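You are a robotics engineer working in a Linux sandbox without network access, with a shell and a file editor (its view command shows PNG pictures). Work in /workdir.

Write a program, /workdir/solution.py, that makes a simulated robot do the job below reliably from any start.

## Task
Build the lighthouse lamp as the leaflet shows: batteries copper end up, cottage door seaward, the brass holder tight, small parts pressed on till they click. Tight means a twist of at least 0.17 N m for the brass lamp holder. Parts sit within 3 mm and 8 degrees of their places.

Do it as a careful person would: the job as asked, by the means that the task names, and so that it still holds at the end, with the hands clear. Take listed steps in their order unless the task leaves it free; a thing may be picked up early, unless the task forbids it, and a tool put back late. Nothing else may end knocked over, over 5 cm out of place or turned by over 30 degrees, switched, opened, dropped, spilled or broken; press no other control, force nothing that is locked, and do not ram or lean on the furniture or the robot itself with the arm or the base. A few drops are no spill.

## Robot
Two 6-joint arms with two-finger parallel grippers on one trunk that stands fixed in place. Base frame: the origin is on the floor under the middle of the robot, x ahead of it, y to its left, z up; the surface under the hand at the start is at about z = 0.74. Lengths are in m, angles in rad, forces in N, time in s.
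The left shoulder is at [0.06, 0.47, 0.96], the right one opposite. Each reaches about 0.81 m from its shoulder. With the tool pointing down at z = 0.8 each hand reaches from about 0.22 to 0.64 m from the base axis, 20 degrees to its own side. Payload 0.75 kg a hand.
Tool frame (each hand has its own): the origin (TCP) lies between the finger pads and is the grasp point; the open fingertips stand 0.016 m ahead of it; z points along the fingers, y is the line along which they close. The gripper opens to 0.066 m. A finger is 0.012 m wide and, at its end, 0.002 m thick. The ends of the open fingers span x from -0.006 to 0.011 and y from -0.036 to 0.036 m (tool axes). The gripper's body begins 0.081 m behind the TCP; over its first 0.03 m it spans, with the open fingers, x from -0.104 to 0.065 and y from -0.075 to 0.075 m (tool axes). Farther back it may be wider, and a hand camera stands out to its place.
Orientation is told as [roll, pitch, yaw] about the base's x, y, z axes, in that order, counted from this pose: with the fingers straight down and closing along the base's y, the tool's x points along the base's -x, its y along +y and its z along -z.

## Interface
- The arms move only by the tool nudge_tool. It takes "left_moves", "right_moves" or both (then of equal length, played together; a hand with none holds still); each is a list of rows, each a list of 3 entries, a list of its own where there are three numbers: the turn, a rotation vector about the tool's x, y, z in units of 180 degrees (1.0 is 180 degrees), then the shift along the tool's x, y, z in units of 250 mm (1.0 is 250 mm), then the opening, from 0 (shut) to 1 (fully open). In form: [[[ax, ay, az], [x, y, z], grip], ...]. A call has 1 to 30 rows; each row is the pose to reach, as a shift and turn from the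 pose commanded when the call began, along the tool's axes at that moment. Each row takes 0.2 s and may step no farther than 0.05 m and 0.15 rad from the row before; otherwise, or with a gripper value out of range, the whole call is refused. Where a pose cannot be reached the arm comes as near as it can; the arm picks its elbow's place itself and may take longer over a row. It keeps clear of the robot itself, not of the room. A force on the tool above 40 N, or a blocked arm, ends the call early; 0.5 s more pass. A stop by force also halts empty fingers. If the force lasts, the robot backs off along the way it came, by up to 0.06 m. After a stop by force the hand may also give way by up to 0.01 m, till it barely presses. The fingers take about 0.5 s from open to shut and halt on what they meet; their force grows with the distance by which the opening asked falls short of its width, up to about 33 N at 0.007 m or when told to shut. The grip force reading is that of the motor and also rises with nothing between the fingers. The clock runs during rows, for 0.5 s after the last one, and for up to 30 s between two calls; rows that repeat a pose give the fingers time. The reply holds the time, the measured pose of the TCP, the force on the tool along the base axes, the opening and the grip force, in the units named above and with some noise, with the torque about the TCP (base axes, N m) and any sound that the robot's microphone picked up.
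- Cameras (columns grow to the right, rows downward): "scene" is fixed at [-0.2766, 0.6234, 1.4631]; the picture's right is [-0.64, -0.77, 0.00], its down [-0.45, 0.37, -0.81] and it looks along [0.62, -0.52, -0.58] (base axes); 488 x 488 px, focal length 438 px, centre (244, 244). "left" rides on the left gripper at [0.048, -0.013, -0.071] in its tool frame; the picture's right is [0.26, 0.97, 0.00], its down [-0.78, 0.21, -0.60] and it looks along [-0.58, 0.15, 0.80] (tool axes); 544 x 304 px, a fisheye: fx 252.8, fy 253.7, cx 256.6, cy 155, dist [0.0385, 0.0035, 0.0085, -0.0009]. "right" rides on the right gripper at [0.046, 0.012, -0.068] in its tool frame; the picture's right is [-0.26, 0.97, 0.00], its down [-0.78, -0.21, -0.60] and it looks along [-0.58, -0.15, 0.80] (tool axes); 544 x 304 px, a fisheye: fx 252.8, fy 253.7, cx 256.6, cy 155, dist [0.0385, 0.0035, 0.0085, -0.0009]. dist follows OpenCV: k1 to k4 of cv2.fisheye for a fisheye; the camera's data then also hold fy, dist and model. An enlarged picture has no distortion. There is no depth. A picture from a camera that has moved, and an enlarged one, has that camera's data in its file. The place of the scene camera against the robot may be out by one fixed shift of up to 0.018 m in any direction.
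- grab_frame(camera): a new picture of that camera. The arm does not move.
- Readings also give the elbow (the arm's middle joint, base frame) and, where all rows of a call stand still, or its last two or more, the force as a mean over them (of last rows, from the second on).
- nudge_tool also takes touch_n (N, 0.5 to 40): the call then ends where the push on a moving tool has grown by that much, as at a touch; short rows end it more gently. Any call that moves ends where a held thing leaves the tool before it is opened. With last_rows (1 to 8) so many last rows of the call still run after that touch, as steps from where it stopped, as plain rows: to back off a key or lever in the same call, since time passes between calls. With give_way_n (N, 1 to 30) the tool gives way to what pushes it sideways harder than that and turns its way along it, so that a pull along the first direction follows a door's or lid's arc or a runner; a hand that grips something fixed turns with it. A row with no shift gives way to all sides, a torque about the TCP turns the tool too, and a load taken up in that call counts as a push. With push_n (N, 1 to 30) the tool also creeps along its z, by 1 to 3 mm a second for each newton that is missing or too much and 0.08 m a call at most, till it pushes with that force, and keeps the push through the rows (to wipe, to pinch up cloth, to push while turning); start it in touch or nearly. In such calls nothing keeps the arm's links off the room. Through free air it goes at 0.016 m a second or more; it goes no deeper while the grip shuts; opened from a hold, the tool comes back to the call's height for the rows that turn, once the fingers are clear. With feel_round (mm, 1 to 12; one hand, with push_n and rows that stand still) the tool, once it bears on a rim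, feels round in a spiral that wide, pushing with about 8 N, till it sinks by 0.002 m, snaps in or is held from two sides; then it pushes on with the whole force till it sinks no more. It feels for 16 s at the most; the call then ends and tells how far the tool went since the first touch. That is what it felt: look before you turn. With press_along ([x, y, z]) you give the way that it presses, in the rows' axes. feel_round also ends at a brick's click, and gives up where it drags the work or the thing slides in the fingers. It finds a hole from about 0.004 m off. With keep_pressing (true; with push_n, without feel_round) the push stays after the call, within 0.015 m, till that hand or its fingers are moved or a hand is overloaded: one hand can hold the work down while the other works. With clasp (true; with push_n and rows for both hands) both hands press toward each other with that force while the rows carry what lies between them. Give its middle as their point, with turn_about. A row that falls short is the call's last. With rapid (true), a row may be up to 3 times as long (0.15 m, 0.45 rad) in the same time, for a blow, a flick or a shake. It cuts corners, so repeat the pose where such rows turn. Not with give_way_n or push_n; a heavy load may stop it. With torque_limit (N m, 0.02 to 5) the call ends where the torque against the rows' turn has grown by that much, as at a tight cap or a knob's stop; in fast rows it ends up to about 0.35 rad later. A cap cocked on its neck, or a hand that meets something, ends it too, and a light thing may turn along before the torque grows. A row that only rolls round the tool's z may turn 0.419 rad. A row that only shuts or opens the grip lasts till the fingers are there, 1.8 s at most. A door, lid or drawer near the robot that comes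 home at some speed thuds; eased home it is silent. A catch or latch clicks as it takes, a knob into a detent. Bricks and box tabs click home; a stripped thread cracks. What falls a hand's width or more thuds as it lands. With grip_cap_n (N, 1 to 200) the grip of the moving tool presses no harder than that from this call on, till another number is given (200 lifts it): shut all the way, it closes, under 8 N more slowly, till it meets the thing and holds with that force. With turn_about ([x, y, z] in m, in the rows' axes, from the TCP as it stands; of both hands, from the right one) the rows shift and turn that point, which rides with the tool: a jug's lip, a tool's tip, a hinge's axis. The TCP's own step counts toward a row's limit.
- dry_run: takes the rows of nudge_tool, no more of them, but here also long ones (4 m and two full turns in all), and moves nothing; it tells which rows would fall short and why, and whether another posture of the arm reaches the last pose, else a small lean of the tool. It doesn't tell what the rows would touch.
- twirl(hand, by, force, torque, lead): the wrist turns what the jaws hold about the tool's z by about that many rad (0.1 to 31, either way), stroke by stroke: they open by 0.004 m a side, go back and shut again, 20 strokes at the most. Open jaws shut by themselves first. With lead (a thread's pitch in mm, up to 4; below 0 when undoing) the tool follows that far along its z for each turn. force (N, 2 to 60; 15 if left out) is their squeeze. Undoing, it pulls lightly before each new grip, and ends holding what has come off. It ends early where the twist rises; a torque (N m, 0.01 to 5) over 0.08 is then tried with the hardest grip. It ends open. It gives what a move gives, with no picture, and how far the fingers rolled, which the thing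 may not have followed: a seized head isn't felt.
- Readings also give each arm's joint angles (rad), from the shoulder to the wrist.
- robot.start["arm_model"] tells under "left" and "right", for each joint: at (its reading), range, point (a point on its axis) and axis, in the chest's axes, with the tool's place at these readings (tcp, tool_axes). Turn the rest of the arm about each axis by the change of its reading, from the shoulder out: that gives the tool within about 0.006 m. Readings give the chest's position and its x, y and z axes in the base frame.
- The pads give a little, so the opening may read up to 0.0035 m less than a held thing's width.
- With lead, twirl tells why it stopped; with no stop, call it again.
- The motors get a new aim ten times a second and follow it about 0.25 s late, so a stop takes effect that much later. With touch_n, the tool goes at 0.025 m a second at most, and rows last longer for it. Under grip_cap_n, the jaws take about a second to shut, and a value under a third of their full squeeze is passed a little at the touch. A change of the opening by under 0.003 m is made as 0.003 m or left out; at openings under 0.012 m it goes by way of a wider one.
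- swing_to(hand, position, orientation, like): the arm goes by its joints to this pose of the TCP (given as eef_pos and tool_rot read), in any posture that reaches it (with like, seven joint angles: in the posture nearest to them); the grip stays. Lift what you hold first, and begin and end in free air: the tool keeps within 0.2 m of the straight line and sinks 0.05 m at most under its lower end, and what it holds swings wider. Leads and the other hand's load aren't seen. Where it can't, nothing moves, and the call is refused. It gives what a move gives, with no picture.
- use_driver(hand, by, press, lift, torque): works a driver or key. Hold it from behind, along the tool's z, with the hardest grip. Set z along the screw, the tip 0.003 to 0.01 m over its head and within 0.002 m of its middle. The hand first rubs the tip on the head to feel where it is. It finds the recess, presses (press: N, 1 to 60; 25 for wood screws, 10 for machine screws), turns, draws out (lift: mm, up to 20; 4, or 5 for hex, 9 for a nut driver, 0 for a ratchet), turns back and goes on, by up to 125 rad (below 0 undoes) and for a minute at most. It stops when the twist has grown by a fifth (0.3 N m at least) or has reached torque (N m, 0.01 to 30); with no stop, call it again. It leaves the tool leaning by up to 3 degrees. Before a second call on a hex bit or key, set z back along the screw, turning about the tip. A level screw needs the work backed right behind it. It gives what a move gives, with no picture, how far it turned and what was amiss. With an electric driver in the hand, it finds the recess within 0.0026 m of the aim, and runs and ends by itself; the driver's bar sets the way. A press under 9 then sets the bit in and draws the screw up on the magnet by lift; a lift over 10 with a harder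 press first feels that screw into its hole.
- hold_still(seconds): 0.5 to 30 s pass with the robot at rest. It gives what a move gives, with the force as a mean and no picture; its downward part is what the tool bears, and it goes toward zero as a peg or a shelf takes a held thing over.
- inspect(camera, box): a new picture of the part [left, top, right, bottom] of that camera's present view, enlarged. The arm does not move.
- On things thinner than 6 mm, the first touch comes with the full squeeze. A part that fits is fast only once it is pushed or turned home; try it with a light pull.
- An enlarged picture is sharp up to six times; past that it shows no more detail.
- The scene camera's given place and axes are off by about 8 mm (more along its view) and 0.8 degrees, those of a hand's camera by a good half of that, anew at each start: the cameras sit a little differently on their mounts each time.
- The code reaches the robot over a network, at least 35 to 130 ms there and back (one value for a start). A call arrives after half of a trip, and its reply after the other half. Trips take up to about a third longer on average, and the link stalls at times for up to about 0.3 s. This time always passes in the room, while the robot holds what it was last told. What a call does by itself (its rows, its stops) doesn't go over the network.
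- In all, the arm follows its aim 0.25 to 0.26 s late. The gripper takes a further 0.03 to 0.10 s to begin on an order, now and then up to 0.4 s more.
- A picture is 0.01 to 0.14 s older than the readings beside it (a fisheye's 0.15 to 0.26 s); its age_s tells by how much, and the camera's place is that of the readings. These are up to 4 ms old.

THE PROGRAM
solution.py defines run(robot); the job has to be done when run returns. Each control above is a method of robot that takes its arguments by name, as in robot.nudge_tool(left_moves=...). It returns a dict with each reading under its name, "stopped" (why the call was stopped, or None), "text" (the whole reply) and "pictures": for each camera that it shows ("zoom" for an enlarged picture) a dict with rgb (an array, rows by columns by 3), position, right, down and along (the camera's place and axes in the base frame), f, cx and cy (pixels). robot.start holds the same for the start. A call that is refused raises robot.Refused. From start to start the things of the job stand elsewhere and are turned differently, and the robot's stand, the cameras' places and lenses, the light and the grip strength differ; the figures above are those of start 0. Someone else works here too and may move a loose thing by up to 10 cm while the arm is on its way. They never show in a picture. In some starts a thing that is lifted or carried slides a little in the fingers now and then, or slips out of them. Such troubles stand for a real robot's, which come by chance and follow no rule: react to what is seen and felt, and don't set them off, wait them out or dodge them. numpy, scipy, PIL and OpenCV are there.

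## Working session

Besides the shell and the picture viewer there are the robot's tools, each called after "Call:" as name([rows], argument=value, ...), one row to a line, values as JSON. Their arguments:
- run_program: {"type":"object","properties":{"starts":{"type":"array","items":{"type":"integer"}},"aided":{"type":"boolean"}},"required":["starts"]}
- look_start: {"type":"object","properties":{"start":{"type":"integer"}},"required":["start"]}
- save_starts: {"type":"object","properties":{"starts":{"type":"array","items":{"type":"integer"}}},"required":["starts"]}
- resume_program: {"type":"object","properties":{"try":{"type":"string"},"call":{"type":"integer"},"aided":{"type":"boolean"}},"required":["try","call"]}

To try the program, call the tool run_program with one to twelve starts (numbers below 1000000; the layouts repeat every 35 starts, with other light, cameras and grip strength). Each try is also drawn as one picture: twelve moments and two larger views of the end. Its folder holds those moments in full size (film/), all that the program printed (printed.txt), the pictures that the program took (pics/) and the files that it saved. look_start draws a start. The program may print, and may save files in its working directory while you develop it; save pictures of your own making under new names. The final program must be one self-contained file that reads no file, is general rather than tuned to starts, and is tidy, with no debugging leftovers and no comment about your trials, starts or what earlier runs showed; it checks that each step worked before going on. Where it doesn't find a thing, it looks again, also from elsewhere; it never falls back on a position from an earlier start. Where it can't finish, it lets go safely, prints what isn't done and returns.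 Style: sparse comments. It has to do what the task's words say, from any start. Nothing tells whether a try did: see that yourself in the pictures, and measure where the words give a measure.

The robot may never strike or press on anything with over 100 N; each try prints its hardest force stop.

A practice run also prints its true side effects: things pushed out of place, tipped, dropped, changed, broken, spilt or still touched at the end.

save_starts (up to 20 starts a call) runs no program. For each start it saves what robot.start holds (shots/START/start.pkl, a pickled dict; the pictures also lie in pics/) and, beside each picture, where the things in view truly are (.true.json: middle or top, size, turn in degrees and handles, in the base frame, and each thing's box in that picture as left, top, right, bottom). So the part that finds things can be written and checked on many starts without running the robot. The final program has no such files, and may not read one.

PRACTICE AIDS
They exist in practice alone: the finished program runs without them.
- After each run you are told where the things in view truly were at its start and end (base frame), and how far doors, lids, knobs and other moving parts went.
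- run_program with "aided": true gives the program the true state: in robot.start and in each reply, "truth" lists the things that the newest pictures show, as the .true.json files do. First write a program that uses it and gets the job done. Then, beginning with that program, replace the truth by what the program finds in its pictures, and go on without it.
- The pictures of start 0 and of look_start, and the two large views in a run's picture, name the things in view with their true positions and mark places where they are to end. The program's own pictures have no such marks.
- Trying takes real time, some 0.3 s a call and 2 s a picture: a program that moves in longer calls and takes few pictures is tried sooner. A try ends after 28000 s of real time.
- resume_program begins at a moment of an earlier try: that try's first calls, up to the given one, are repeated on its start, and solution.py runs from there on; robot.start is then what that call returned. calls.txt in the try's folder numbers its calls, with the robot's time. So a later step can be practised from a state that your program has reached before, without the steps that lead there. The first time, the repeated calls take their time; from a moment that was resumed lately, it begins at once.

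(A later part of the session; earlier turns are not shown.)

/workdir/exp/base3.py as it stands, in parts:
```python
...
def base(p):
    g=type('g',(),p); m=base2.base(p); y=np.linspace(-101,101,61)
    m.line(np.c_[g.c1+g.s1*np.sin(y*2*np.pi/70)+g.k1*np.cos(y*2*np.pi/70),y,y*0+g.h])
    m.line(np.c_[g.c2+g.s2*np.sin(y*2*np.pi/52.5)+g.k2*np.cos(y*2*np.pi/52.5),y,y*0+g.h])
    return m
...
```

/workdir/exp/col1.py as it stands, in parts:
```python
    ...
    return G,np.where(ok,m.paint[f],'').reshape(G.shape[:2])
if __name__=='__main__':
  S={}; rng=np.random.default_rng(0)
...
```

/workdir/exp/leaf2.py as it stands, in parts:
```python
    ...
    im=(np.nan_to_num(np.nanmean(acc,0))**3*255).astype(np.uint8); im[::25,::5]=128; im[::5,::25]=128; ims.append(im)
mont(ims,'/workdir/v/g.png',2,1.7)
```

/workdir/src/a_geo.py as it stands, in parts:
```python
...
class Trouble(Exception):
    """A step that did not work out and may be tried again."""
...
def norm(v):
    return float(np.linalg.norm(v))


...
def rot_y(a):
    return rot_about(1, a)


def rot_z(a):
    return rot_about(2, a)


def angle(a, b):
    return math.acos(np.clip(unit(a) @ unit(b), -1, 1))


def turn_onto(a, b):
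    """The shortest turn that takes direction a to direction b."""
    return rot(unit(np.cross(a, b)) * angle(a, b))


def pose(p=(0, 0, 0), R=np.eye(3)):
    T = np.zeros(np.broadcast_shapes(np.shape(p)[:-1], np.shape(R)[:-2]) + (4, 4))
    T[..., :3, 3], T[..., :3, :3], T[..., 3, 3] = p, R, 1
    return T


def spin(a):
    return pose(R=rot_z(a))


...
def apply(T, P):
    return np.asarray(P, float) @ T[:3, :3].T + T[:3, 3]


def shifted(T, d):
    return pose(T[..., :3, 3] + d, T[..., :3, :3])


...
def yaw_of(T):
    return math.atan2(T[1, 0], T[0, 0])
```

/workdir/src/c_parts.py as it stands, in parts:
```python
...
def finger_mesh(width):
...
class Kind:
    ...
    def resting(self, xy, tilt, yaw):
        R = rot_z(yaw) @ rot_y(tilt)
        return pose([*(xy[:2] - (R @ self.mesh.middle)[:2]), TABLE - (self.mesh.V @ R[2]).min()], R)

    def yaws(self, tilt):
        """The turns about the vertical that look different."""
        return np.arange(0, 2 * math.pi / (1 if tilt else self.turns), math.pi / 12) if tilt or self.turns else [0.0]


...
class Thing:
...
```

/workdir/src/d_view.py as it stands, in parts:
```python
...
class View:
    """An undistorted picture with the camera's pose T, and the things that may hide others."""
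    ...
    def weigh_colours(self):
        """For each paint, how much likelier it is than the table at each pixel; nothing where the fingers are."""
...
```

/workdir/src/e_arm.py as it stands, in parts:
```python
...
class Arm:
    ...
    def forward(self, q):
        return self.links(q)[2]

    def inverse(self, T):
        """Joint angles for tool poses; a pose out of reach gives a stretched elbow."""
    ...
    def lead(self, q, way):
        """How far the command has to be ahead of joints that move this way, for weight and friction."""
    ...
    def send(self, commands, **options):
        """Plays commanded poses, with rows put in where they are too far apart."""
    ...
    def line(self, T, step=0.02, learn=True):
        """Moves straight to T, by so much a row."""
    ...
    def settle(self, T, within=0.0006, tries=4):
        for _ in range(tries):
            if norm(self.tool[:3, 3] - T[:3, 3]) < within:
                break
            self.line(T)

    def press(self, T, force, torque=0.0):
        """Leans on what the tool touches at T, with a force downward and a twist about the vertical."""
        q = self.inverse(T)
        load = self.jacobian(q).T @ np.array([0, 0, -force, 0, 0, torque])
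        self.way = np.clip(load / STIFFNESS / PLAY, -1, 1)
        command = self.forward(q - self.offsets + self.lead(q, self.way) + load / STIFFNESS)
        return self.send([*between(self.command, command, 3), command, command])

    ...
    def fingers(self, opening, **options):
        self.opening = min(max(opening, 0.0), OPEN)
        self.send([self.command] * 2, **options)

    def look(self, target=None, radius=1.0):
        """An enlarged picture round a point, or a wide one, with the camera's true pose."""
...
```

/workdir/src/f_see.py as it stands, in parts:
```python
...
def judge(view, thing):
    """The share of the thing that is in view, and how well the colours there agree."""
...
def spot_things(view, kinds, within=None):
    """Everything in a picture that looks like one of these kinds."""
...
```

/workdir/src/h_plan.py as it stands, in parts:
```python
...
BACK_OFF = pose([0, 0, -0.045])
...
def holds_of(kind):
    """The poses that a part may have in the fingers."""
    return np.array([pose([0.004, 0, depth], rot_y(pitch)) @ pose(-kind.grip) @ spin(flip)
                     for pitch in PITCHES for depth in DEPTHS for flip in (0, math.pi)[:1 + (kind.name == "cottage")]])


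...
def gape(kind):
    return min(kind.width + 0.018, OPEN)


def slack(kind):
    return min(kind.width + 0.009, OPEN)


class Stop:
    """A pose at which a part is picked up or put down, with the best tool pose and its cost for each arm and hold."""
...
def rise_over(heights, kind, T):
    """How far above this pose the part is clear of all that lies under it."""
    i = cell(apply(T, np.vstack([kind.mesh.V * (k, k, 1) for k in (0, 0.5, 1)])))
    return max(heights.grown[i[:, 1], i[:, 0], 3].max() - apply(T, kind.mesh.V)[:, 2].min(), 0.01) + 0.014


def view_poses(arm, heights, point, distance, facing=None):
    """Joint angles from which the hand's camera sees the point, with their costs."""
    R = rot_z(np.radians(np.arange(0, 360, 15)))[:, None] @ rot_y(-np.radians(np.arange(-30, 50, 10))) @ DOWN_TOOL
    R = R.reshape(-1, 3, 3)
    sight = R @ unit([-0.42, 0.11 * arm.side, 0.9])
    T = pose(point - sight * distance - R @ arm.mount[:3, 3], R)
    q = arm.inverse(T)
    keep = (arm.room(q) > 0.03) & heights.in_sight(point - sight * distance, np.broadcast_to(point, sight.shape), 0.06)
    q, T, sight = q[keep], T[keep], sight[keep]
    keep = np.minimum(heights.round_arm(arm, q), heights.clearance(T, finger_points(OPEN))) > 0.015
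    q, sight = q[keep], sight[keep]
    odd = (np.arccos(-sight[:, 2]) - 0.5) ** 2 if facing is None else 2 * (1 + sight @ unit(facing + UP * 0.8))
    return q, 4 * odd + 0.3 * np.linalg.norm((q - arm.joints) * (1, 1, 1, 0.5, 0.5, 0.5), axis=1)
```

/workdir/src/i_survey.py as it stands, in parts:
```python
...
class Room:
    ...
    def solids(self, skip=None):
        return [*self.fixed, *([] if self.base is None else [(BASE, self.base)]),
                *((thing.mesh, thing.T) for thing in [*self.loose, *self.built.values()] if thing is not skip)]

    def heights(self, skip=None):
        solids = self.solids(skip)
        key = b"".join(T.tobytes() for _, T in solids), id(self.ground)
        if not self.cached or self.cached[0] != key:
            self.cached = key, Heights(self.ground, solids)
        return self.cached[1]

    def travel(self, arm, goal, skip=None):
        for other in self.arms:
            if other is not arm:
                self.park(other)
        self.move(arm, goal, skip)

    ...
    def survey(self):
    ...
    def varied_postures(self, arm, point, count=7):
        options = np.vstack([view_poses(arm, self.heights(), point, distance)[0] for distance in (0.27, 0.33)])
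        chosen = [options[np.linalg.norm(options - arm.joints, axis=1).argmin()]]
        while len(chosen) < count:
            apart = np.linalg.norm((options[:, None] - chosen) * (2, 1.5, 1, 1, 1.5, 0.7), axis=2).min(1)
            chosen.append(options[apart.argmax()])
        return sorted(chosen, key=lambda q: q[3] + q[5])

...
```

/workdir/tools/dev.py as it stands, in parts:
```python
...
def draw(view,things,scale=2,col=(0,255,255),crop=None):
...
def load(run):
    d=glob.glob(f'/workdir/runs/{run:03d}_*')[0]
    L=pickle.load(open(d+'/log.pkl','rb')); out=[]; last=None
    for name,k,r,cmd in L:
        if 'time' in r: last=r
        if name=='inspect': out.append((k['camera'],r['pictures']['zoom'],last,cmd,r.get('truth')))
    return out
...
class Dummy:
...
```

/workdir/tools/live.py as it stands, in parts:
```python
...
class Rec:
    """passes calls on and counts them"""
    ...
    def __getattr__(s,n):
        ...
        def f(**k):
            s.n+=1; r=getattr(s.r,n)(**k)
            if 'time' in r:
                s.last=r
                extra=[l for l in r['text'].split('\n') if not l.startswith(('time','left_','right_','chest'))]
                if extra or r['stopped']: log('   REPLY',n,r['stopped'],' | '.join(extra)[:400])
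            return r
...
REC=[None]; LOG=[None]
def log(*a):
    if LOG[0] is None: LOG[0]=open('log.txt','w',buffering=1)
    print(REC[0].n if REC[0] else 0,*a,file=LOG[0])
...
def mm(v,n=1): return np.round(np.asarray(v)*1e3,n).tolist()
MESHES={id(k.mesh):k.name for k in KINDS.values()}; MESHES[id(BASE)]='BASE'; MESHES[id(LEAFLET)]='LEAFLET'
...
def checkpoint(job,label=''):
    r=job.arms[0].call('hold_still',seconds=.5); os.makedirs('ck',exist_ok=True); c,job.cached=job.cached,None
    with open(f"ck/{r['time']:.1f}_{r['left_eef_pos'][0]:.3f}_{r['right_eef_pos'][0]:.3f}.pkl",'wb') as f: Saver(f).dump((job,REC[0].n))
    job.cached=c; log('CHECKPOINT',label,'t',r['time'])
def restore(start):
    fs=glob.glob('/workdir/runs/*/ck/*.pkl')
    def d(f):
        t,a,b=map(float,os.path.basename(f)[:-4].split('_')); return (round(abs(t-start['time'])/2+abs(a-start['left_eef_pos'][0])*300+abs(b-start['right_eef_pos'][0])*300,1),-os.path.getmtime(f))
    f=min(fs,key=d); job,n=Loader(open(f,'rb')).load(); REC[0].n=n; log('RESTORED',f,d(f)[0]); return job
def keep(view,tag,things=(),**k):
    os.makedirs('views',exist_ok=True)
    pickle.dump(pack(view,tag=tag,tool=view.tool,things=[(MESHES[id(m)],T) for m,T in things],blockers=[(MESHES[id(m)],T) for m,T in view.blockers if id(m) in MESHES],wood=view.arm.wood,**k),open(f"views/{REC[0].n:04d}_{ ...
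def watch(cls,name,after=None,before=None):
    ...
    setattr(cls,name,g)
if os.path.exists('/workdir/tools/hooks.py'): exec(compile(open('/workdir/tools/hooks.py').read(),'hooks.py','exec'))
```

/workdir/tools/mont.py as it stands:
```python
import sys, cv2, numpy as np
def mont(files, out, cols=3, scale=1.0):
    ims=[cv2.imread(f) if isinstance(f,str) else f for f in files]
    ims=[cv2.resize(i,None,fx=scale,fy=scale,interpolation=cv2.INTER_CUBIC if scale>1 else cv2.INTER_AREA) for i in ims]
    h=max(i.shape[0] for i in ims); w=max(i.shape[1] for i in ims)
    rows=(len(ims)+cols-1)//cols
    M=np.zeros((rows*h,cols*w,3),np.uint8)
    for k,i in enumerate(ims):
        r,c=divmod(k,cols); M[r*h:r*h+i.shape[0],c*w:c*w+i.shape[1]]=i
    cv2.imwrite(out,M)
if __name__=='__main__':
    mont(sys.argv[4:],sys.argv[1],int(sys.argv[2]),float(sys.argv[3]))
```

```bash
cd /workdir; python3 - <<'E'
s=open('src/h_plan.py').read()
s=s.replace("def view_poses(arm, heights, point, distance, facing=None):","def view_poses(arm, heights, point, distance, facing=None, short=0.06):").replace("np.broadcast_to(point, sight.shape), 0.06)","np.broadcast_to(point, sight.shape), short)")
s=s.replace("    q, T, sight = q[keep], T[keep], sight[keep]\n","    q, T, sight = q[keep], T[keep], sight[keep]\n")
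s+='''def alike(kind, T, near):
    """The pose that looks like T and is turned most like near."""
    M = T[:3, :3].T @ near[:3, :3]
    turn = math.atan2(M[1, 0] - M[0, 1], M[0, 0] + M[1, 1])
    return T @ spin(round(turn / math.pi) * math.pi if kind.turns else turn)


def plan(arms, heights, thing, goal, free_spots):
    """The first leg of the cheapest way to the goal: the arm, its tool pose, and where to put the part down, if at all."""
    kind, holds = thing.kind, holds_of(thing.kind)
    shallow = 80 * (holds @ [*kind.grip, 1])[:, 2]
    stops = [Stop(arms, heights, kind, thing.T, holds, gape(kind)),
             Stop(arms, heights, kind, goal, holds, slack(kind), rise_over(heights, kind, goal), False)]
    if not (stops[0].costs + stops[1].costs).min() < 9:
        for spot in free_spots():
            for tilt in {0.0, *[tilt for tilt in kind.tilts if abs(tilt - thing.tilt) < 0.15]} if kind.tilts[0] == 0 else kind.tilts:
                stops += [Stop(arms, heights, kind, kind.resting(spot, tilt, yaw), holds, gape(kind)) for yaw in kind.yaws(tilt)[::2]]
    ends = np.array([stop.costs + shallow / 2 for stop in stops]).reshape(len(stops), -1)
    legs = np.array([(end + ends).min(1) for end in ends]) + 4
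    to_go = legs[:, 1]
    for _ in range(3):
        to_go = np.minimum(to_go, (legs + to_go)[:, 2:].min(1, initial=np.inf))
    to_go[:2] = np.inf, 0
    second = (legs[0] + to_go).argmin()
    if not np.isfinite(legs[0, second] + to_go[second]):
        raise Trouble(f"the {kind.name} cannot be brought to its place")
    k, hold = divmod((ends[0] + ends[second]).argmin(), len(holds))
    return arms[k], stops[0].tools[k, hold], None if second == 1 else stops[second].T


'''
open('src/h_plan.py','w').write(s)
s=open('src/i_survey.py').read()
s=s.replace("view_poses(arm, self.heights(), point, distance)[0]","view_poses(arm, self.heights(), point, distance, short=distance)[0]")
open('src/i_survey.py','w').write(s)
s=open('tools/live.py').read()
s=s.replace("('time','left_','right_','chest')","('time','left_','right_','chest','left joints','right joints')")
open('tools/live.py','w').write(s)
E
cat > src/j_hands.py <<'E'
# ---------------------------------------------------------------- handling parts

def centred(kind, hold):
    """A hold as it is once the fingers have shut on the part."""
    point = apply(hold, kind.grip)
    R = hold[:3, :3]
    R = (turn_onto(R[:, 1], (0, np.sign(R[1, 1]), 0)) if kind.turns else turn_onto(R[:, 2], R[:, 2] * (1, 0, 1))) @ R
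    return pose(point * (1, 0, 1) - R @ kind.grip, R)


class Hands(Room):
    def look_at(self, arm, thing):
        view = arm.look(thing.middle, max(1.7 * thing.mesh.radius, 0.03))
        view.blockers += [(mesh, T) for mesh, T in self.solids(thing) if norm(T[:3, 3] - thing.middle) < 0.2]
        return view

    def refit(self, view, thing):
        """Puts a loose thing's pose right from a picture; tells whether it was there."""
        view.weigh_colours()
        found = spot_things(view, [thing.kind])
        found.append(Thing(thing.kind, thing.T))
        for other in found:
            fit = Fit(view, thing.mesh, other.T, [0.004, 0.004, 0.0012, 0.01, 0.01, 0.15], (4, 3) if other.quality else (24, 12, 6, 3))
            share, agreement = judge(view, Thing(thing.kind, fit.T))
            other.T, other.quality = fit.T, fit.score * max(agreement, 0) ** 0.5 * (share > 0.5)
        best = max(found, key=lambda other: other.quality - 0.02 * angle(other.T[:3, 2], thing.T[:3, 2]))
        if best.quality < 0.5:
            return False
        thing.T, thing.quality = alike(thing.kind, best.T, thing.T), best.quality
        return True

    def pick(self, arm, thing, tool):
        kind, was = thing.kind, thing.T
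        arm.opening = gape(kind)
        self.travel(arm, arm.inverse(tool @ BACK_OFF), thing)
        if not self.refit(self.look_at(arm, thing), thing):
            raise Trouble(f"the {kind.name} is not where it was")
        change = gap(thing.T @ pose(kind.grip), was @ pose(kind.grip))
        if norm(change[:3]) > 0.008 or norm(change[3:]) > 0.2:
            raise Trouble(f"the {kind.name} has moved")
        tool = thing.T @ inv(was) @ tool
        arm.line(tool @ pose([0, 0, -0.014]), 0.012)
        arm.line(tool, 0.005)
        arm.settle(tool, 0.001, 2)
        arm.fingers(kind.width - 0.012)
        if abs(arm.width - kind.width + 0.001) > 0.004:
            arm.fingers(gape(kind))
            arm.line(tool @ BACK_OFF)
            raise Trouble(f"the {kind.name} was missed")
        arm.held, arm.hold = thing, centred(kind, inv(arm.tool) @ thing.T)
        self.loose.remove(thing)
        arm.line(shifted(tool, UP * 0.025), 0.008)
        self.check_hold(arm)

    def check_hold(self, arm):
        """Measures how the part sits in the fingers."""
        thing = arm.held
        if arm.width < thing.kind.width - 0.006:
            raise Trouble(f"the {thing.kind.name} has slipped out")
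        view = arm.look(apply(arm.tool @ arm.hold, thing.mesh.middle), max(1.25 * thing.mesh.radius, 0.022))
        fit = Fit(view, thing.mesh, view.tool @ arm.hold, [0.002, 0.0005, 0.002, 0.03, 0.05, 0.03], (20, 10, 5, 3), axes=view.tool[:3, :3])
        if fit.score > 0.5:
            arm.hold = inv(view.tool) @ fit.T
        return view, fit

    def tool_for(self, arm, T, near):
        return alike(arm.held.kind, T, near @ arm.hold) @ inv(arm.hold)

    def bring(self, arm, T, above):
        """Carries the held part to a little above this pose; gives the tool's pose for it."""
        kind = arm.held.kind
        rise = rise_over(self.heights(), kind, T)
        stop = Stop([arm], self.heights(), kind, T, arm.hold[None], slack(kind), rise, False)
        if not np.isfinite(stop.costs[0, 0]):
            raise Trouble(f"the {kind.name} cannot be set down as it is held")
        tool = stop.tools[0, 0]
        self.travel(arm, arm.inverse(shifted(tool, UP * rise)))
        self.check_hold(arm)
        tool = self.tool_for(arm, T, tool)
        if rise > above + 0.02:
            arm.line(shifted(tool, UP * (above + 0.008)), 0.015)
            self.check_hold(arm)
            tool = self.tool_for(arm, T, tool)
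        arm.line(shifted(tool, UP * above), 0.004)
        return tool, rise

    def let_go(self, arm):
        thing, arm.held = arm.held, None
        thing.T = arm.tool @ arm.hold
        arm.fingers(slack(thing.kind))
        return thing

    def put_down(self, arm, T):
        tool, _ = self.bring(arm, T, 0.004)
        arm.line(shifted(tool, -UP * 0.001), 0.002, learn=False)
        thing = self.let_go(arm)
        thing.T = T
        self.loose.append(thing)
        arm.line(shifted(tool, UP * 0.025), 0.008)

    def free_spots(self, kind):
        """Some roomy places on the table, spread over the arms' reach."""
        taken = (self.heights().map > TABLE + 0.002) | ~self.bare
        space = cv2.distanceTransform((~taken).astype(np.uint8), cv2.DIST_L2, 5) * GRID
        spots = []
        for wish in ((0.28, 0), (0.36, -0.1), (0.36, 0.1), (0.36, 0.3), (0.36, -0.3), (0.42, 0.47), (0.42, -0.47)):
            merit = np.minimum(space, 0.075) - 0.3 * np.linalg.norm(FLOOR_PLAN[..., :2] - wish, axis=2) - (space < kind.size[0] + 0.02)
            spot = FLOOR_PLAN.reshape(-1, 3)[merit.argmax()]
            if all(norm(spot - other) > 0.03 for other in spots):
                spots.append(spot)
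        return spots


E
cat > src/k_job.py <<'E'
# ---------------------------------------------------------------- the job

class Builder(Hands):
    def fetch(self, seat):
        """Gets a part for this seat into a hand that can bring it there."""
        goal = self.base @ seat.T
        thing = min((thing for thing in self.loose if thing.kind is seat.kind), key=lambda thing: norm(thing.middle - goal[:3, 3]))
        for _ in range(6):
            arm, tool, halt = plan(self.arms, self.heights(thing), thing, goal, lambda: self.free_spots(seat.kind))
            self.pick(arm, thing, tool)
            if halt is None:
                return arm
            self.put_down(arm, halt)
        raise Trouble(f"the {seat.kind.name} does not come into a good grip")

    def insert(self, arm, seat):
        tool, rise = self.bring(arm, self.base @ seat.T, seat.entry + 0.003)
        arm.sounds = []
        for height in (seat.entry + 0.001, seat.entry - 0.002, *np.arange(seat.entry - 0.005, 0, -0.004), 0):
            arm.line(shifted(tool, UP * height), 0.002, learn=height > seat.entry)
            if arm.tool[2, 3] - tool[2, 3] - height > 0.0018:
                break
        for force in (5, 12, 19, 26) if seat.clicks else (5, 10):
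            arm.press(shifted(tool, UP * (arm.tool[2, 3] - tool[2, 3])), force)
            if "click" in arm.sounds:
                break
        arm.press(arm.tool, 1)
        self.built[seat] = thing = self.let_go(arm)
        view = self.look_at(arm, thing)
        fit = Fit(view, thing.mesh, thing.T, [0.002] * 3 + [0.03] * 3, (16, 8, 4, 3))
        thing.T = fit.T
        arm.line(shifted(tool, UP * rise), 0.015)
        return view, fit


E
cat > tools/hooks.py <<'E'
def _dev(A,B,R=np.eye(3)):
    g=gap(A,B); return f"{mm(R.T@g[:3])} {np.degrees(R.T@g[3:]).round(1).tolist()}"
def _lean(T): return round(math.degrees(math.atan2(-T[2,0],-T[2,2])))
_plan=plan
def plan(arms,heights,thing,*a,**k):
    t=time.time(); r=_plan(arms,heights,thing,*a,**k)
    log('PLAN',thing.kind.name,mm(thing.middle,0),round(math.degrees(thing.tilt)),r[0].hand,'lean',_lean(r[1]),'halt',None if r[2] is None else (mm(r[2][:2,3],0),round(math.degrees(angle(r[2][:3,2],UP)))),f'{time.time()-t:.1f}s'); return r
def _refit(r,pre,s,v,th): log('  refit',th.kind.name,r,round(th.quality,2),_dev(th.T,pre)); keep(v,'refit '+th.kind.name,[(th.mesh,th.T)])
watch(Hands,'refit',_refit,lambda s,v,th:th.T)
def _hold(r,pre,s,a):
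    v,f=r; log('  hold',round(f.score,2),f.count,'w',mm(a.width),_dev(a.hold@pose(a.held.kind.grip),pre@pose(a.held.kind.grip)),'at',mm(apply(a.hold,a.held.kind.grip)),'lean',_lean(v.tool)); keep(v,'hold '+a.held.kind.name,[(a.held.mesh,f.T)],prior=v.tool@pre,base=s.base)
watch(Hands,'check_hold',_hold,lambda s,a:a.hold)
def _line(r,pre,a,T,*x,**k):
    if a.held: log('    line z',mm(T[2,3]-TABLE),'err',_dev(a.tool@a.hold,T@a.hold),a.force.round().tolist())
watch(Arm,'line',_line)
watch(Arm,'press',lambda r,pre,a,T,f,*x,**k:log('    press',f,*x,'z',mm(T[2,3]-TABLE),'err',_dev(a.tool,T),a.force.round().tolist(),'w',mm(a.width)))
def _ins(r,pre,s,a,seat):
    v,f=r; th=s.built[seat]; log('  SEATED',seat.kind.name,round(f.score,2),_dev(f.T,alike(th.kind,s.base@seat.T,f.T)),a.sounds); keep(v,'seated '+th.kind.name,[(th.mesh,f.T)],base=s.base)
watch(Builder,'insert',_ins)
E
cat > solution.py <<'E'
import sys; sys.path.insert(0,'/workdir/tools')
from live import *
import traceback
def run(robot):
    REC[0]=rb=Rec(robot); t=time.time()
    try:
        if robot.start['time']>1: job=restore(robot.start)
        else:
            job=Builder(rb); job.survey()
            log('base',mm(job.base[:2,3]),yaw_of(job.base),[mm(a.offsets) for a in job.arms],time.time()-t)
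            log(' '.join(f"{th.kind.name}:{th.quality:.2f}" for th in job.loose),[(MESHES[id(m)],mm(T[:2,3],0),round(yaw_of(T),2)) for m,T in job.fixed])
            cv2.imwrite('map.png',np.dstack([np.clip((job.heights().map-TABLE)*3000,0,255)]*2+[job.bare*90]).astype(np.uint8).transpose(1,0,2)[::-1,::-1])
            checkpoint(job)
        for seat in SEATS[:3]:
            if seat not in job.built: job.insert(job.fetch(seat),seat); checkpoint(job)
    except Exception: log(traceback.format_exc()[-900:])
E
cat > tools/show.py <<'E'
"""show.py run pattern... : montage of kept views with their outlines"""
import sys; sys.path.insert(0,'/workdir/tools')
from dev import *
def mesh_of(n): return KINDS[n].mesh if n in KINDS else globals()[n]
def load_view(f):
    p=pickle.load(open(f,'rb')); v=View(dict(rgb=cv2.imdecode(p['png'],1),f=p['f'],cx=p['c'][0]+.5,cy=p['c'][1]+.5),p['T'])
    v.__dict__.update({k:p[k] for k in p if k not in('png','c','blockers')}); v.blockers=[(finger_mesh(v.width),v.tool)]+[(mesh_of(n),T) for n,T in p['blockers']]
    v.arm=Dummy(None); v.arm.wood=p['wood']; v.name=f.split('/')[-1][:-4]; return v
def files(run,*pats): return sorted({f for p in pats for f in glob.glob(f'/workdir/runs/{run}*/views/*{p}*')})
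if __name__=='__main__':
    fs=files(*sys.argv[1:]); ims=[]; cols=2 if len(fs)<=4 else 3 if len(fs)<=6 else 4 if len(fs)<=12 else 6; size=min(544,1500//cols)
    for f in fs[:30]:
        v=load_view(f); im=draw(v,[(mesh_of(n),T) for n,T in v.things],1); k=size/max(im.shape); im=cv2.resize(im,None,fx=k,fy=k,interpolation=cv2.INTER_AREA)
        cv2.putText(im,v.name,(3,12),0,.42,(0,255,0),1); ims.append(im)
    mont(ims,'/workdir/v/g.png',cols)
E
```

```text
(no output)
```

Call:
run_program(starts=[5])

```text
start 5: the program ran to its end; ended at 237 s after 118 calls; force stops 0; side effects: none; picture: runs/015_start5/film.png
truly, at the start (base frame, m): tower ring middle [0.578, 0.216, 0.754], turned -131.0 degrees; tower ring middle [0.378, 0.156, 0.754], turned -157.0 degrees; tower ring middle [0.583, 0.453, 0.754], turned 66.0 degrees; tower ring middle [0.587, 0.07, 0.754], turned 157.0 degrees; tower ring middle [0.41, 0.391, 0.754], turned -137.0 degrees; night light battery middle [0.609, -0.176, 0.765], turned 6.0 degrees; night light battery middle [0.624, -0.037, 0.765], turned -112.0 degrees; night light battery middle [0.491, -0.137, 0.765], turned 5.0 degrees; lighthouse gallery middle [0.419, 0.28, 0.749], turned -107.0 degrees; lantern glass middle [0.577, 0.358, 0.767], turned 84.0 degrees; lantern dome middle [0.279, 0.259, 0.759], turned -160.0 degrees; toy cottage middle [0.312, -0.139, 0.769], turned 87.0 degrees; cottage roof middle [0.534, -0.438, 0.758], turned 163.0 degrees; brass lamp holder middle [0.356, -0.051, 0.751], turned 97.0 degrees; night light bulb middle [0.578, -0.062, 0.748], turned 15.0 degrees; brass finial middle [0.25, 0.052, 0.747], turned 131.0 degrees
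truly, at the end (base frame, m): tower ring middle [0.578, 0.216, 0.754], turned -131.0 degrees; tower ring middle [0.378, 0.156, 0.754], turned -157.0 degrees; tower ring middle [0.583, 0.453, 0.754], turned 66.0 degrees; tower ring middle [0.587, 0.07, 0.754], turned 157.0 degrees; tower ring middle [0.41, 0.391, 0.754], turned -137.0 degrees; night light battery middle [0.609, -0.176, 0.765], turned 6.0 degrees; night light battery middle [0.485, -0.046, 0.787], turned -67.0 degrees; night light battery middle [0.483, -0.025, 0.787], turned -18.0 degrees; lighthouse gallery middle [0.419, 0.28, 0.749], turned -107.0 degrees; lantern glass middle [0.577, 0.358, 0.767], turned 84.0 degrees; lantern dome middle [0.279, 0.259, 0.759], turned -160.0 degrees; toy cottage middle [0.312, -0.139, 0.769], turned 87.0 degrees; cottage roof middle [0.534, -0.438, 0.758], turned 163.0 degrees; brass lamp holder middle [0.356, -0.051, 0.751], turned 97.0 degrees; night light bulb middle [0.578, -0.062, 0.748], turned 15.0 degrees; brass finial middle [0.25, 0.052, 0.747], turned 131.0 degrees
```

```bash
cd /workdir; cat runs/015*/log.txt | cut -c1-400
```

```text
69 base [463.9, 6.4] 0.013679139872986343 [[4.7, -3.1, 4.6, 26.9, -0.7, -3.6], [4.2, 0.4, -1.1, 19.4, -38.5, 97.6]] 150.5938365459442
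69 chimney:0.93 buoy:0.94 holder:0.92 ring 47:0.92 ring 55:0.90 ring 51:0.91 roof:0.89 bulb:0.84 ring 59:0.86 dome:0.96 battery:0.82 battery:0.87 battery:0.83 ring 43:0.87 finial:0.89 gallery:0.87 glass:0.72 boat:0.64 [('LEAFLET', [930.0, 13.0], 0.01), ('rack', [567.0, -262.0], -1.56)]
70 CHECKPOINT  t 155.1
70 PLAN battery [498.0, -131.0, 764.0] 1 right lean -15 halt None 0.2s
74   refit battery True 0.66 [-2.9, 1.5, 2.1] [0.2, 0.4, -0.0]
79     line z 63.6 err [0.5, -0.8, -0.4] [-0.2, 0.0, 0.1] [0.0, 0.0, -2.0]
80   hold 0.82 317 w 12.6 [-0.3, -0.1, -0.1] [0.1, -0.1, 1.2] at [4.6, -0.1, 5.7] lean -15
82   hold 0.81 302 w 12.6 [0.0, 0.0, 0.1] [-0.6, 0.1, 2.2] at [4.6, -0.0, 5.8] lean -15
83     line z 78.4 err [0.7, -1.9, -0.3] [0.2, 0.1, -0.2] [-0.0, -0.0, 1.0]
84     line z 76.4 err [2.1, -0.6, 1.0] [-0.1, -0.2, -0.1] [-2.0, -2.0, 0.0]
85     line z 73.4 err [-0.1, -0.8, -1.1] [0.1, -0.1, 0.3] [-0.0, -0.0, 1.0]
86     line z 70.4 err [0.4, 0.0, 1.5] [-0.0, -0.0, 0.3] [-4.0, -4.0, 0.0]
87     line z 66.4 err [-0.6, -0.7, -0.5] [-0.0, -0.0, 0.3] [0.0, -0.0, 1.0]
88     line z 62.4 err [0.6, 0.8, 2.0] [0.0, -0.1, 0.1] [-6.0, -6.0, 1.0]
89     press 5 z 64.4 err [-0.8, -1.0, -4.1] [-0.3, 0.2, 0.1] [2.0, 2.0, 7.0] w 12.6
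90     press 10 z 60.3 err [-0.7, -1.0, 0.0] [-0.1, 0.1, -0.0] [-2.0, -2.0, 13.0] w 12.6
91     press 1 z 60.3 err [-0.1, 0.0, -0.1] [-0.1, 0.0, -0.1] [-1.0, -2.0, 0.0] w 12.6
94   SEATED battery 0.84 [-1.8, -0.7, 1.1] [-0.1, 0.7, -0.0] []
95 CHECKPOINT  t 199.4
95 PLAN battery [630.0, -29.0, 765.0] 0 right lean 45 halt None 0.1s
97   refit battery True 0.95 [-1.5, 0.3, 0.4] [-0.5, 0.8, -0.0]
103     line z 69.7 err [-0.9, -0.2, -1.3] [-0.4, 0.2, 0.2] [6.0, 4.0, -3.0]
104   hold 0.93 390 w 12.8 [0.8, -0.4, -0.9] [-0.1, -0.1, 0.5] at [5.4, -0.4, 11.8] lean 44
106   hold 0.93 393 w 12.8 [0.1, -0.0, -0.1] [-0.3, 0.1, -0.2] at [5.5, -0.4, 11.6] lean 45
107     line z 94.1 err [1.0, 0.1, 0.1] [-0.1, -0.0, 0.1] [0.0, 0.0, 1.0]
108   hold 0.88 370 w 12.8 [0.0, 0.0, -0.1] [0.3, -0.1, 0.7] at [5.5, -0.4, 11.5] lean 45
109     line z 86.1 err [-0.3, 0.2, 0.0] [-0.1, 0.3, -0.1] [1.0, 0.0, 1.0]
110     line z 84.1 err [-0.3, -0.1, 0.1] [0.0, -0.1, -0.2] [1.0, 0.0, 1.0]
111     line z 81.1 err [0.3, 0.2, 1.1] [-0.0, -0.3, 0.3] [-4.0, -2.0, 1.0]
112     line z 78.1 err [1.7, 1.4, 4.8] [0.4, -0.2, -0.0] [-3.0, -3.0, 4.0]
113     press 5 z 82.8 err [-1.2, -1.0, -4.1] [-0.2, -0.0, 0.2] [3.0, 3.0, 2.0] w 12.8
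114     press 10 z 78.8 err [-1.2, -3.8, -9.1] [-1.3, -0.2, 0.6] [0.0, 2.0, 4.0] w 13.0
115     press 1 z 69.6 err [2.1, 0.7, -2.2] [-0.2, 0.6, 0.2] [-6.0, -2.0, 3.0] w 13.0
118   ~~~~~~~~~~~^^^^^^^^^^^^^
  File "/workdir/src/e_arm.py", line 131, in follow
    if not self.send(commands + commands[-1:] * 3):
           ~~~~~~~~~^^^^^^^^^^^^^^^^^^^^^^^^^^^^^^
  File "/workdir/src/e_arm.py", line 103, in send
    self.call("nudge_tool", **{self.hand + "_moves": moves}, **options)
    ~~~~~~~~~^^^^^^^^^^^^^^^^^^^^^^^^^^^^^^^^^^^^^^^^^^^^^^^^^^^^^^^^^^
  File "/workdir/src/e_arm.py", line 90, in call
    self.reply = getattr(self.robot, name)(**options)
                 ~~~~~~~~~~~~~~~~~~~~~~~~~^^^^^^^^^^^
  File "/workdir/tools/live.py", line 11, in f
    s.n+=1; r=getattr(s.r,n)(**k)
              ~~~~~~~~~~~~~~^^^^^
           ~~~~~~~~~~~~^^
Refused: row 1 steps farther than a row can; nothing moved
```

```bash
cd /workdir; python3 tools/show.py 015 refit seated 0080 0108; python3 -c "
import cv2,numpy as np
a=cv2.imread('v/g.png'); m=cv2.imread('runs/015_start5/map.png'); m=cv2.resize(m,None,fx=.83,fy=.83); P=np.zeros((max(a.shape[0],m.shape[0]),a.shape[1],3),np.uint8); a=cv2.resize(a,None,fx=.7,fy=.7,interpolation=cv2.INTER_AREA)
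M=np.zeros((a.shape[0],a.shape[1]+m.shape[1],3),np.uint8); M[:,:a.shape[1]]=a; M[:m.shape[0],a.shape[1]:]=m; cv2.imwrite('v/g.png',M)"
```

```text
(no output)
```

View /workdir/v/g.png

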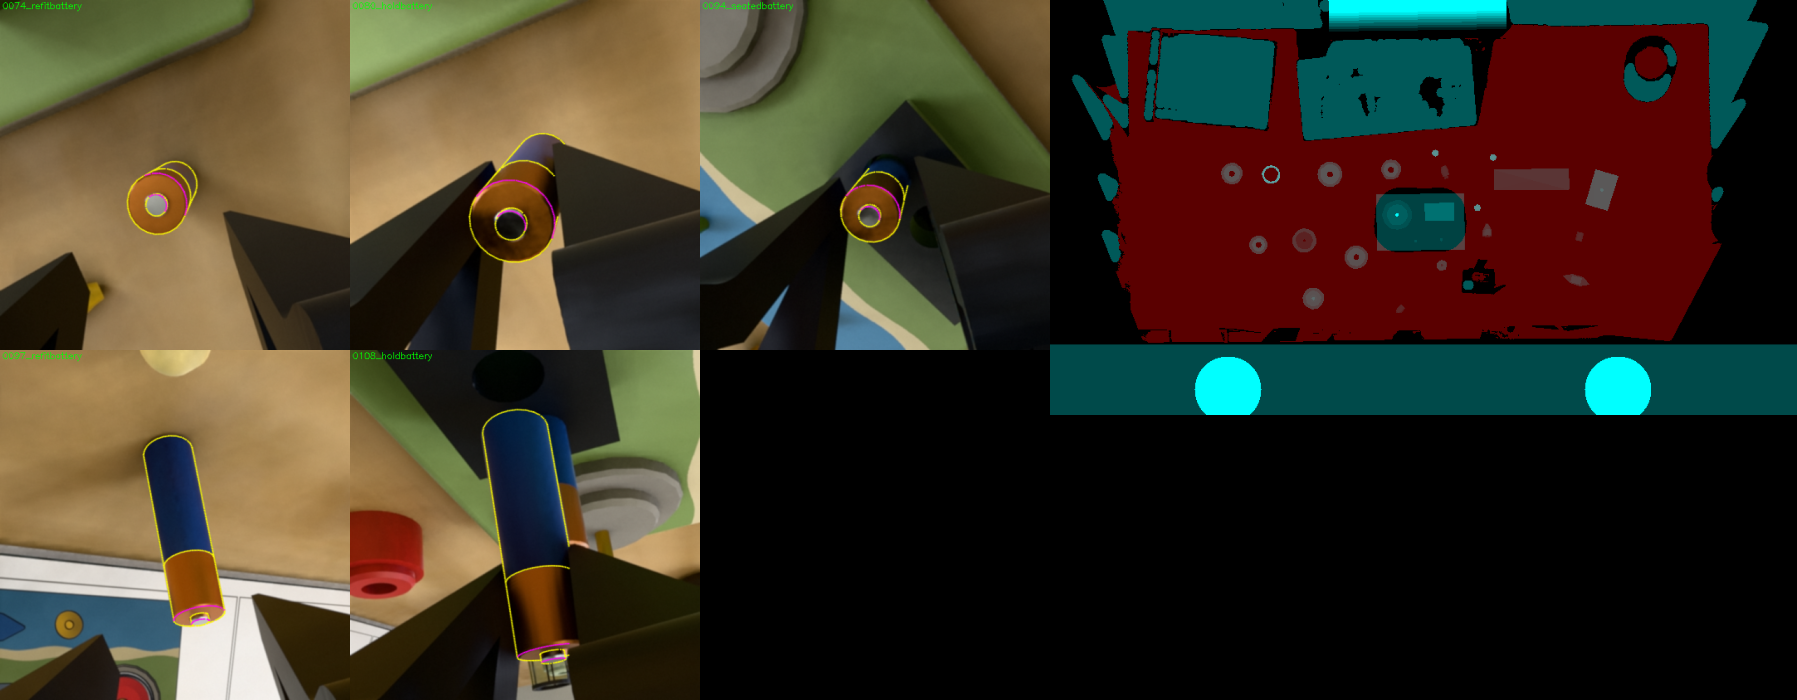

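```bash
cd /workdir; cat >> tools/hooks.py <<'E'
def _stock(s,views):
    for k,v in enumerate(views): keep(v,f'survey{k:02d}',base=s.base)
watch(Room,'take_stock',before=_stock)
def _send(r,pre,a,*x,**k):
    with open('moves.pkl','ab') as f: pickle.dump((REC[0].n,a.hand,a.inverse(a.command),a.joints-a.offsets,pre,a.way.copy(),bool(a.held),a.force),f)
watch(Arm,'send',_send,lambda a,*x,**k:a.joints-a.offsets)
E
cp solution.py tools/main.py
cat > solution.py <<'E'
import sys; sys.path.insert(0,'/workdir/tools')
from live import *
def run(robot):
    REC[0]=rb=Rec(robot); job=Builder(rb); job.survey(); a=job.arms[1]
    for p,R in (((.49,-.03,.93),rot_z(.8)@rot_y(-.6)@DOWN_TOOL),((.36,-.3,.86),rot_y(-.2)@DOWN_TOOL)):
        T=pose(p,R); job.travel(a,a.inverse(T)); log('start')
        for dz in [*range(-2,-25,-2),-24,-24,-24,-24,-22,-20,-18,-20,-22,-24,-14,-24,-14,-24]:
            q=a.inverse(shifted(T,UP*dz*MM)); way=np.sign(q-getattr(a,'qq',a.inverse(T))) if dz!=getattr(a,'dz',0) else a.way; a.qq,a.dz,a.way=q,dz,way
            a.send([a.forward(q-a.offsets+a.lead(q,way))]*4); log(dz,way.astype(int).tolist(),mm(a.joints-q),mm(a.tool[:3,3]-a.forward(q)[:3,3]),mm(a.lead(q,way)[1:3],0))
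        del a.qq
E
```

```text
(no output)
```

Call:
run_program(starts=[5])

```text
start 5: the program crashed; ended at 215 s after 110 calls; force stops 0; side effects: none; picture: runs/016_start5/film.png
truly, at the start (base frame, m): tower ring middle [0.578, 0.216, 0.754], turned -131.0 degrees; tower ring middle [0.378, 0.156, 0.754], turned -157.0 degrees; tower ring middle [0.583, 0.453, 0.754], turned 66.0 degrees; tower ring middle [0.587, 0.07, 0.754], turned 157.0 degrees; tower ring middle [0.41, 0.391, 0.754], turned -137.0 degrees; night light battery middle [0.609, -0.176, 0.765], turned 6.0 degrees; night light battery middle [0.624, -0.037, 0.765], turned -112.0 degrees; night light battery middle [0.491, -0.137, 0.765], turned 5.0 degrees; lighthouse gallery middle [0.419, 0.28, 0.749], turned -107.0 degrees; lantern glass middle [0.577, 0.358, 0.767], turned 84.0 degrees; lantern dome middle [0.279, 0.259, 0.759], turned -160.0 degrees; toy cottage middle [0.312, -0.139, 0.769], turned 87.0 degrees; cottage roof middle [0.534, -0.438, 0.758], turned 163.0 degrees; brass lamp holder middle [0.356, -0.051, 0.751], turned 97.0 degrees; night light bulb middle [0.578, -0.062, 0.748], turned 15.0 degrees; brass finial middle [0.25, 0.052, 0.747], turned 131.0 degrees
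truly, at the end (base frame, m): tower ring middle [0.578, 0.216, 0.754], turned -131.0 degrees; tower ring middle [0.378, 0.156, 0.754], turned -157.0 degrees; tower ring middle [0.587, 0.07, 0.754], turned 157.0 degrees; tower ring middle [0.41, 0.391, 0.754], turned -137.0 degrees; night light battery middle [0.609, -0.176, 0.765], turned 6.0 degrees; night light battery middle [0.624, -0.037, 0.765], turned -112.0 degrees; night light battery middle [0.491, -0.137, 0.765], turned 5.0 degrees; lighthouse gallery middle [0.419, 0.28, 0.749], turned -107.0 degrees; lantern glass middle [0.577, 0.358, 0.767], turned 84.0 degrees; lantern dome middle [0.279, 0.259, 0.759], turned -160.0 degrees; toy cottage middle [0.312, -0.139, 0.769], turned 87.0 degrees; cottage roof middle [0.534, -0.438, 0.758], turned 163.0 degrees; brass lamp holder middle [0.356, -0.051, 0.751], turned 97.0 degrees; night light bulb middle [0.578, -0.062, 0.748], turned 15.0 degrees; brass finial middle [0.25, 0.052, 0.747], turned 131.0 degrees; toy buoy middle [0.44, -0.16, 0.748], turned 1.0 degrees
Traceback (most recent call last):
  File "solution.py", line 9, in run
    a.send([a.forward(q-a.offsets+a.lead(q,way))]*4); log(dz,way.astype(int).tolist(),mm(a.joints-q),mm(a.tool[:3,3]-a.forward(q)[:3,3]),mm(a.lead(q,way)[1:3],0))
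    ~~~~~~^^^^^^^^^^^^^^^^^^^^^^^^^^^^^^^^^^^^^^^^^^
  File "/workdir/tools/live.py", line 54, in g
    try: r=f(*a,**k)
           ~^^^^^^^^
  File "/workdir/src/e_arm.py", line 103, in send
    self.call("nudge_tool", **{self.hand + "_moves": moves}, **options)
    ~~~~~~~~~^^^^^^^^^^^^^^^^^^^^^^^^^^^^^^^^^^^^^^^^^^^^^^^^^^^^^^^^^^
  File "/workdir/src/e_arm.py", line 90, in call
    self.reply = getattr(self.robot, name)(**options)
                 ~~~~~~~~~~~~~~~~~~~~~~~~~^^^^^^^^^^^
  File "/workdir/tools/live.py", line 11, in f
    s.n+=1; r=getattr(s.r,n)(**k)
              ~~~~~~~~~~~~~~^^^^^
Refused: row 1 steps farther than a row can; nothing moved
```

```bash
cd /workdir; cat runs/016*/log.txt | cut -d' ' -f2- | tr -d ',' | cut -c1-400
```

```text
start
-2 [0 1 1 1 -1 -1] [5.2 4.2 -8.1 -4.6 3.9 3.0] [-1.0 2.7 0.2] [-9.0 -2.0]
-4 [0 1 1 1 -1 -1] [4.3 3.2 -7.8 -4.0 4.6 2.0] [-0.8 2.3 0.6] [-9.0 -2.0]
-6 [0 1 1 1 -1 -1] [4.2 3.0 -8.8 -4.0 5.9 1.9] [-0.7 2.3 1.0] [-9.0 -2.0]
-8 [0 1 1 1 -1 -1] [3.8 2.9 -9.7 -3.1 6.8 0.1] [-0.6 2.3 1.3] [-9.0 -2.0]
-10 [0 1 1 1 -1 -1] [3.7 3.9 -11.7 -2.3 8.0 0.3] [-0.4 2.5 1.4] [-9.0 -2.0]
-12 [0 1 1 1 -1 -1] [3.8 0.6 -2.9 -2.7 2.4 0.9] [-1.2 1.6 0.5] [-9.0 -2.0]
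-14 [0 1 1 1 -1 -1] [3.4 0.1 -2.7 -2.5 2.8 0.4] [-1.1 1.4 0.7] [-9.0 -2.0]
-16 [0 1 1 1 -1 -1] [3.2 -0.4 -3.3 -1.6 3.8 -1.2] [-1.1 1.4 1.1] [-9.0 -2.0]
-18 [0 1 1 1 -1 -1] [3.0 -0.3 -2.4 -1.6 2.8 -1.2] [-1.1 1.3 0.8] [-9.0 -2.0]
-20 [0 1 1 1 -1 -1] [3.4 -1.8 -0.0 -1.7 -0.0 -0.6] [-1.3 1.4 1.1] [-9.0 -2.0]
-22 [0 1 1 1 -1 -1] [3.3 -1.3 -2.1 -2.1 3.5 -0.5] [-1.3 1.3 1.2] [-9.0 -2.0]
-24 [0 1 1 1 -1 -1] [3.2 -1.0 -3.9 -2.1 5.0 -0.6] [-1.1 1.4 1.6] [-9.0 -2.0]
-24 [0 1 1 1 -1 -1] [3.7 -1.2 -1.8 -5.0 3.0 3.0] [-1.2 1.2 1.1] [-9.0 -2.0]
-24 [0 1 1 1 -1 -1] [3.0 -1.0 -0.5 -3.0 1.8 2.6] [-1.1 1.0 0.6] [-9.0 -2.0]
-24 [0 1 1 1 -1 -1] [3.1 -0.1 -1.4 -3.4 3.8 2.8] [-1.2 0.9 0.2] [-9.0 -2.0]
-24 [0 1 1 1 -1 -1] [3.7 -0.2 -0.2 -4.0 2.6 3.7] [-1.5 1.0 -0.1] [-9.0 -2.0]
-22 [0 -1 -1 -1 1 1] [3.7 -3.3 -4.6 -4.1 6.5 8.3] [-1.1 1.5 3.1] [-38.0 -16.0]
-20 [0 -1 -1 -1 1 1] [3.4 -2.1 -5.7 -3.0 7.3 6.2] [-1.0 1.5 2.7] [-38.0 -17.0]
-18 [0 -1 -1 -1 1 1] [2.8 -2.0 -3.7 -2.0 3.2 5.0] [-0.7 1.4 2.3] [-38.0 -17.0]
-20 [0 1 1 1 -1 -1] [2.7 -1.4 3.0 -3.5 -4.5 1.1] [-0.9 0.9 0.2] [-9.0 -2.0]
-22 [0 1 1 1 -1 -1] [2.6 -3.5 2.3 -3.9 0.2 1.3] [-1.2 0.5 1.2] [-9.0 -2.0]
-24 [0 1 1 1 -1 -1] [2.6 -4.0 1.8 -4.0 1.3 1.4] [-1.1 0.5 1.6] [-9.0 -2.0]
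-14 [0 -1 -1 -1 1 1] [1.3 -3.0 1.7 -3.2 -0.2 5.3] [-0.5 0.1 1.2] [-38.0 -17.0]
-24 [0 1 1 1 -1 -1] [2.7 -3.1 5.4 -9.5 -7.3 8.8] [-0.5 0.4 0.6] [-9.0 -2.0]
-14 [0 -1 -1 -1 1 1] [2.8 5.1 -9.6 -1.7 7.0 3.4] [-0.3 1.8 -0.1] [-38.0 -17.0]
-24 [0 1 1 1 -1 -1] [1.8 1.2 -4.3 -0.1 1.7 1.2] [-0.2 1.4 0.8] [-9.0 -2.0]
start
-2 [0 1 1 -1 -1 1] [8.9 1.2 4.8 -7.2 -3.4 15.1] [-2.1 1.3 -1.4] [-3.0 -1.0]
-4 [0 1 1 -1 -1 1] [7.6 2.7 2.9 -3.5 1.2 8.8] [-2.4 1.0 -1.7] [-3.0 -1.0]
-6 [0 1 1 -1 -1 1] [6.2 4.6 0.7 -2.4 1.1 8.6] [-1.7 1.1 -1.7] [-3.0 -1.0]
-8 [0 1 1 -1 -1 1] [6.6 2.4 0.7 -3.1 -1.1 9.6] [-1.2 1.6 -0.9] [-3.0 -1.0]
-10 [0 1 1 -1 -1 1] [5.6 3.8 0.0 -3.0 -2.1 7.7] [-0.8 1.4 -1.2] [-3.0 -1.0]
-12 [0 1 1 -1 -1 1] [4.4 2.6 -0.0 -2.7 -0.8 7.3] [-0.7 1.0 -0.8] [-3.0 -1.0]
-14 [0 1 1 -1 -1 1] [4.8 1.0 1.0 -4.9 0.7 7.5] [-1.0 0.6 -0.5] [-3.0 -1.0]
-16 [0 1 1 -1 -1 1] [5.4 -0.9 1.4 -4.7 2.2 7.8] [-1.3 0.6 -0.0] [-3.0 -0.0]
-18 [0 1 1 -1 -1 1] [4.5 1.5 0.9 -3.2 1.9 6.0] [-1.3 0.5 -0.7] [-3.0 -0.0]
-20 [0 1 1 -1 -1 1] [4.4 -1.9 -0.7 -1.9 6.8 4.3] [-1.2 0.5 0.7] [-3.0 -0.0]
```

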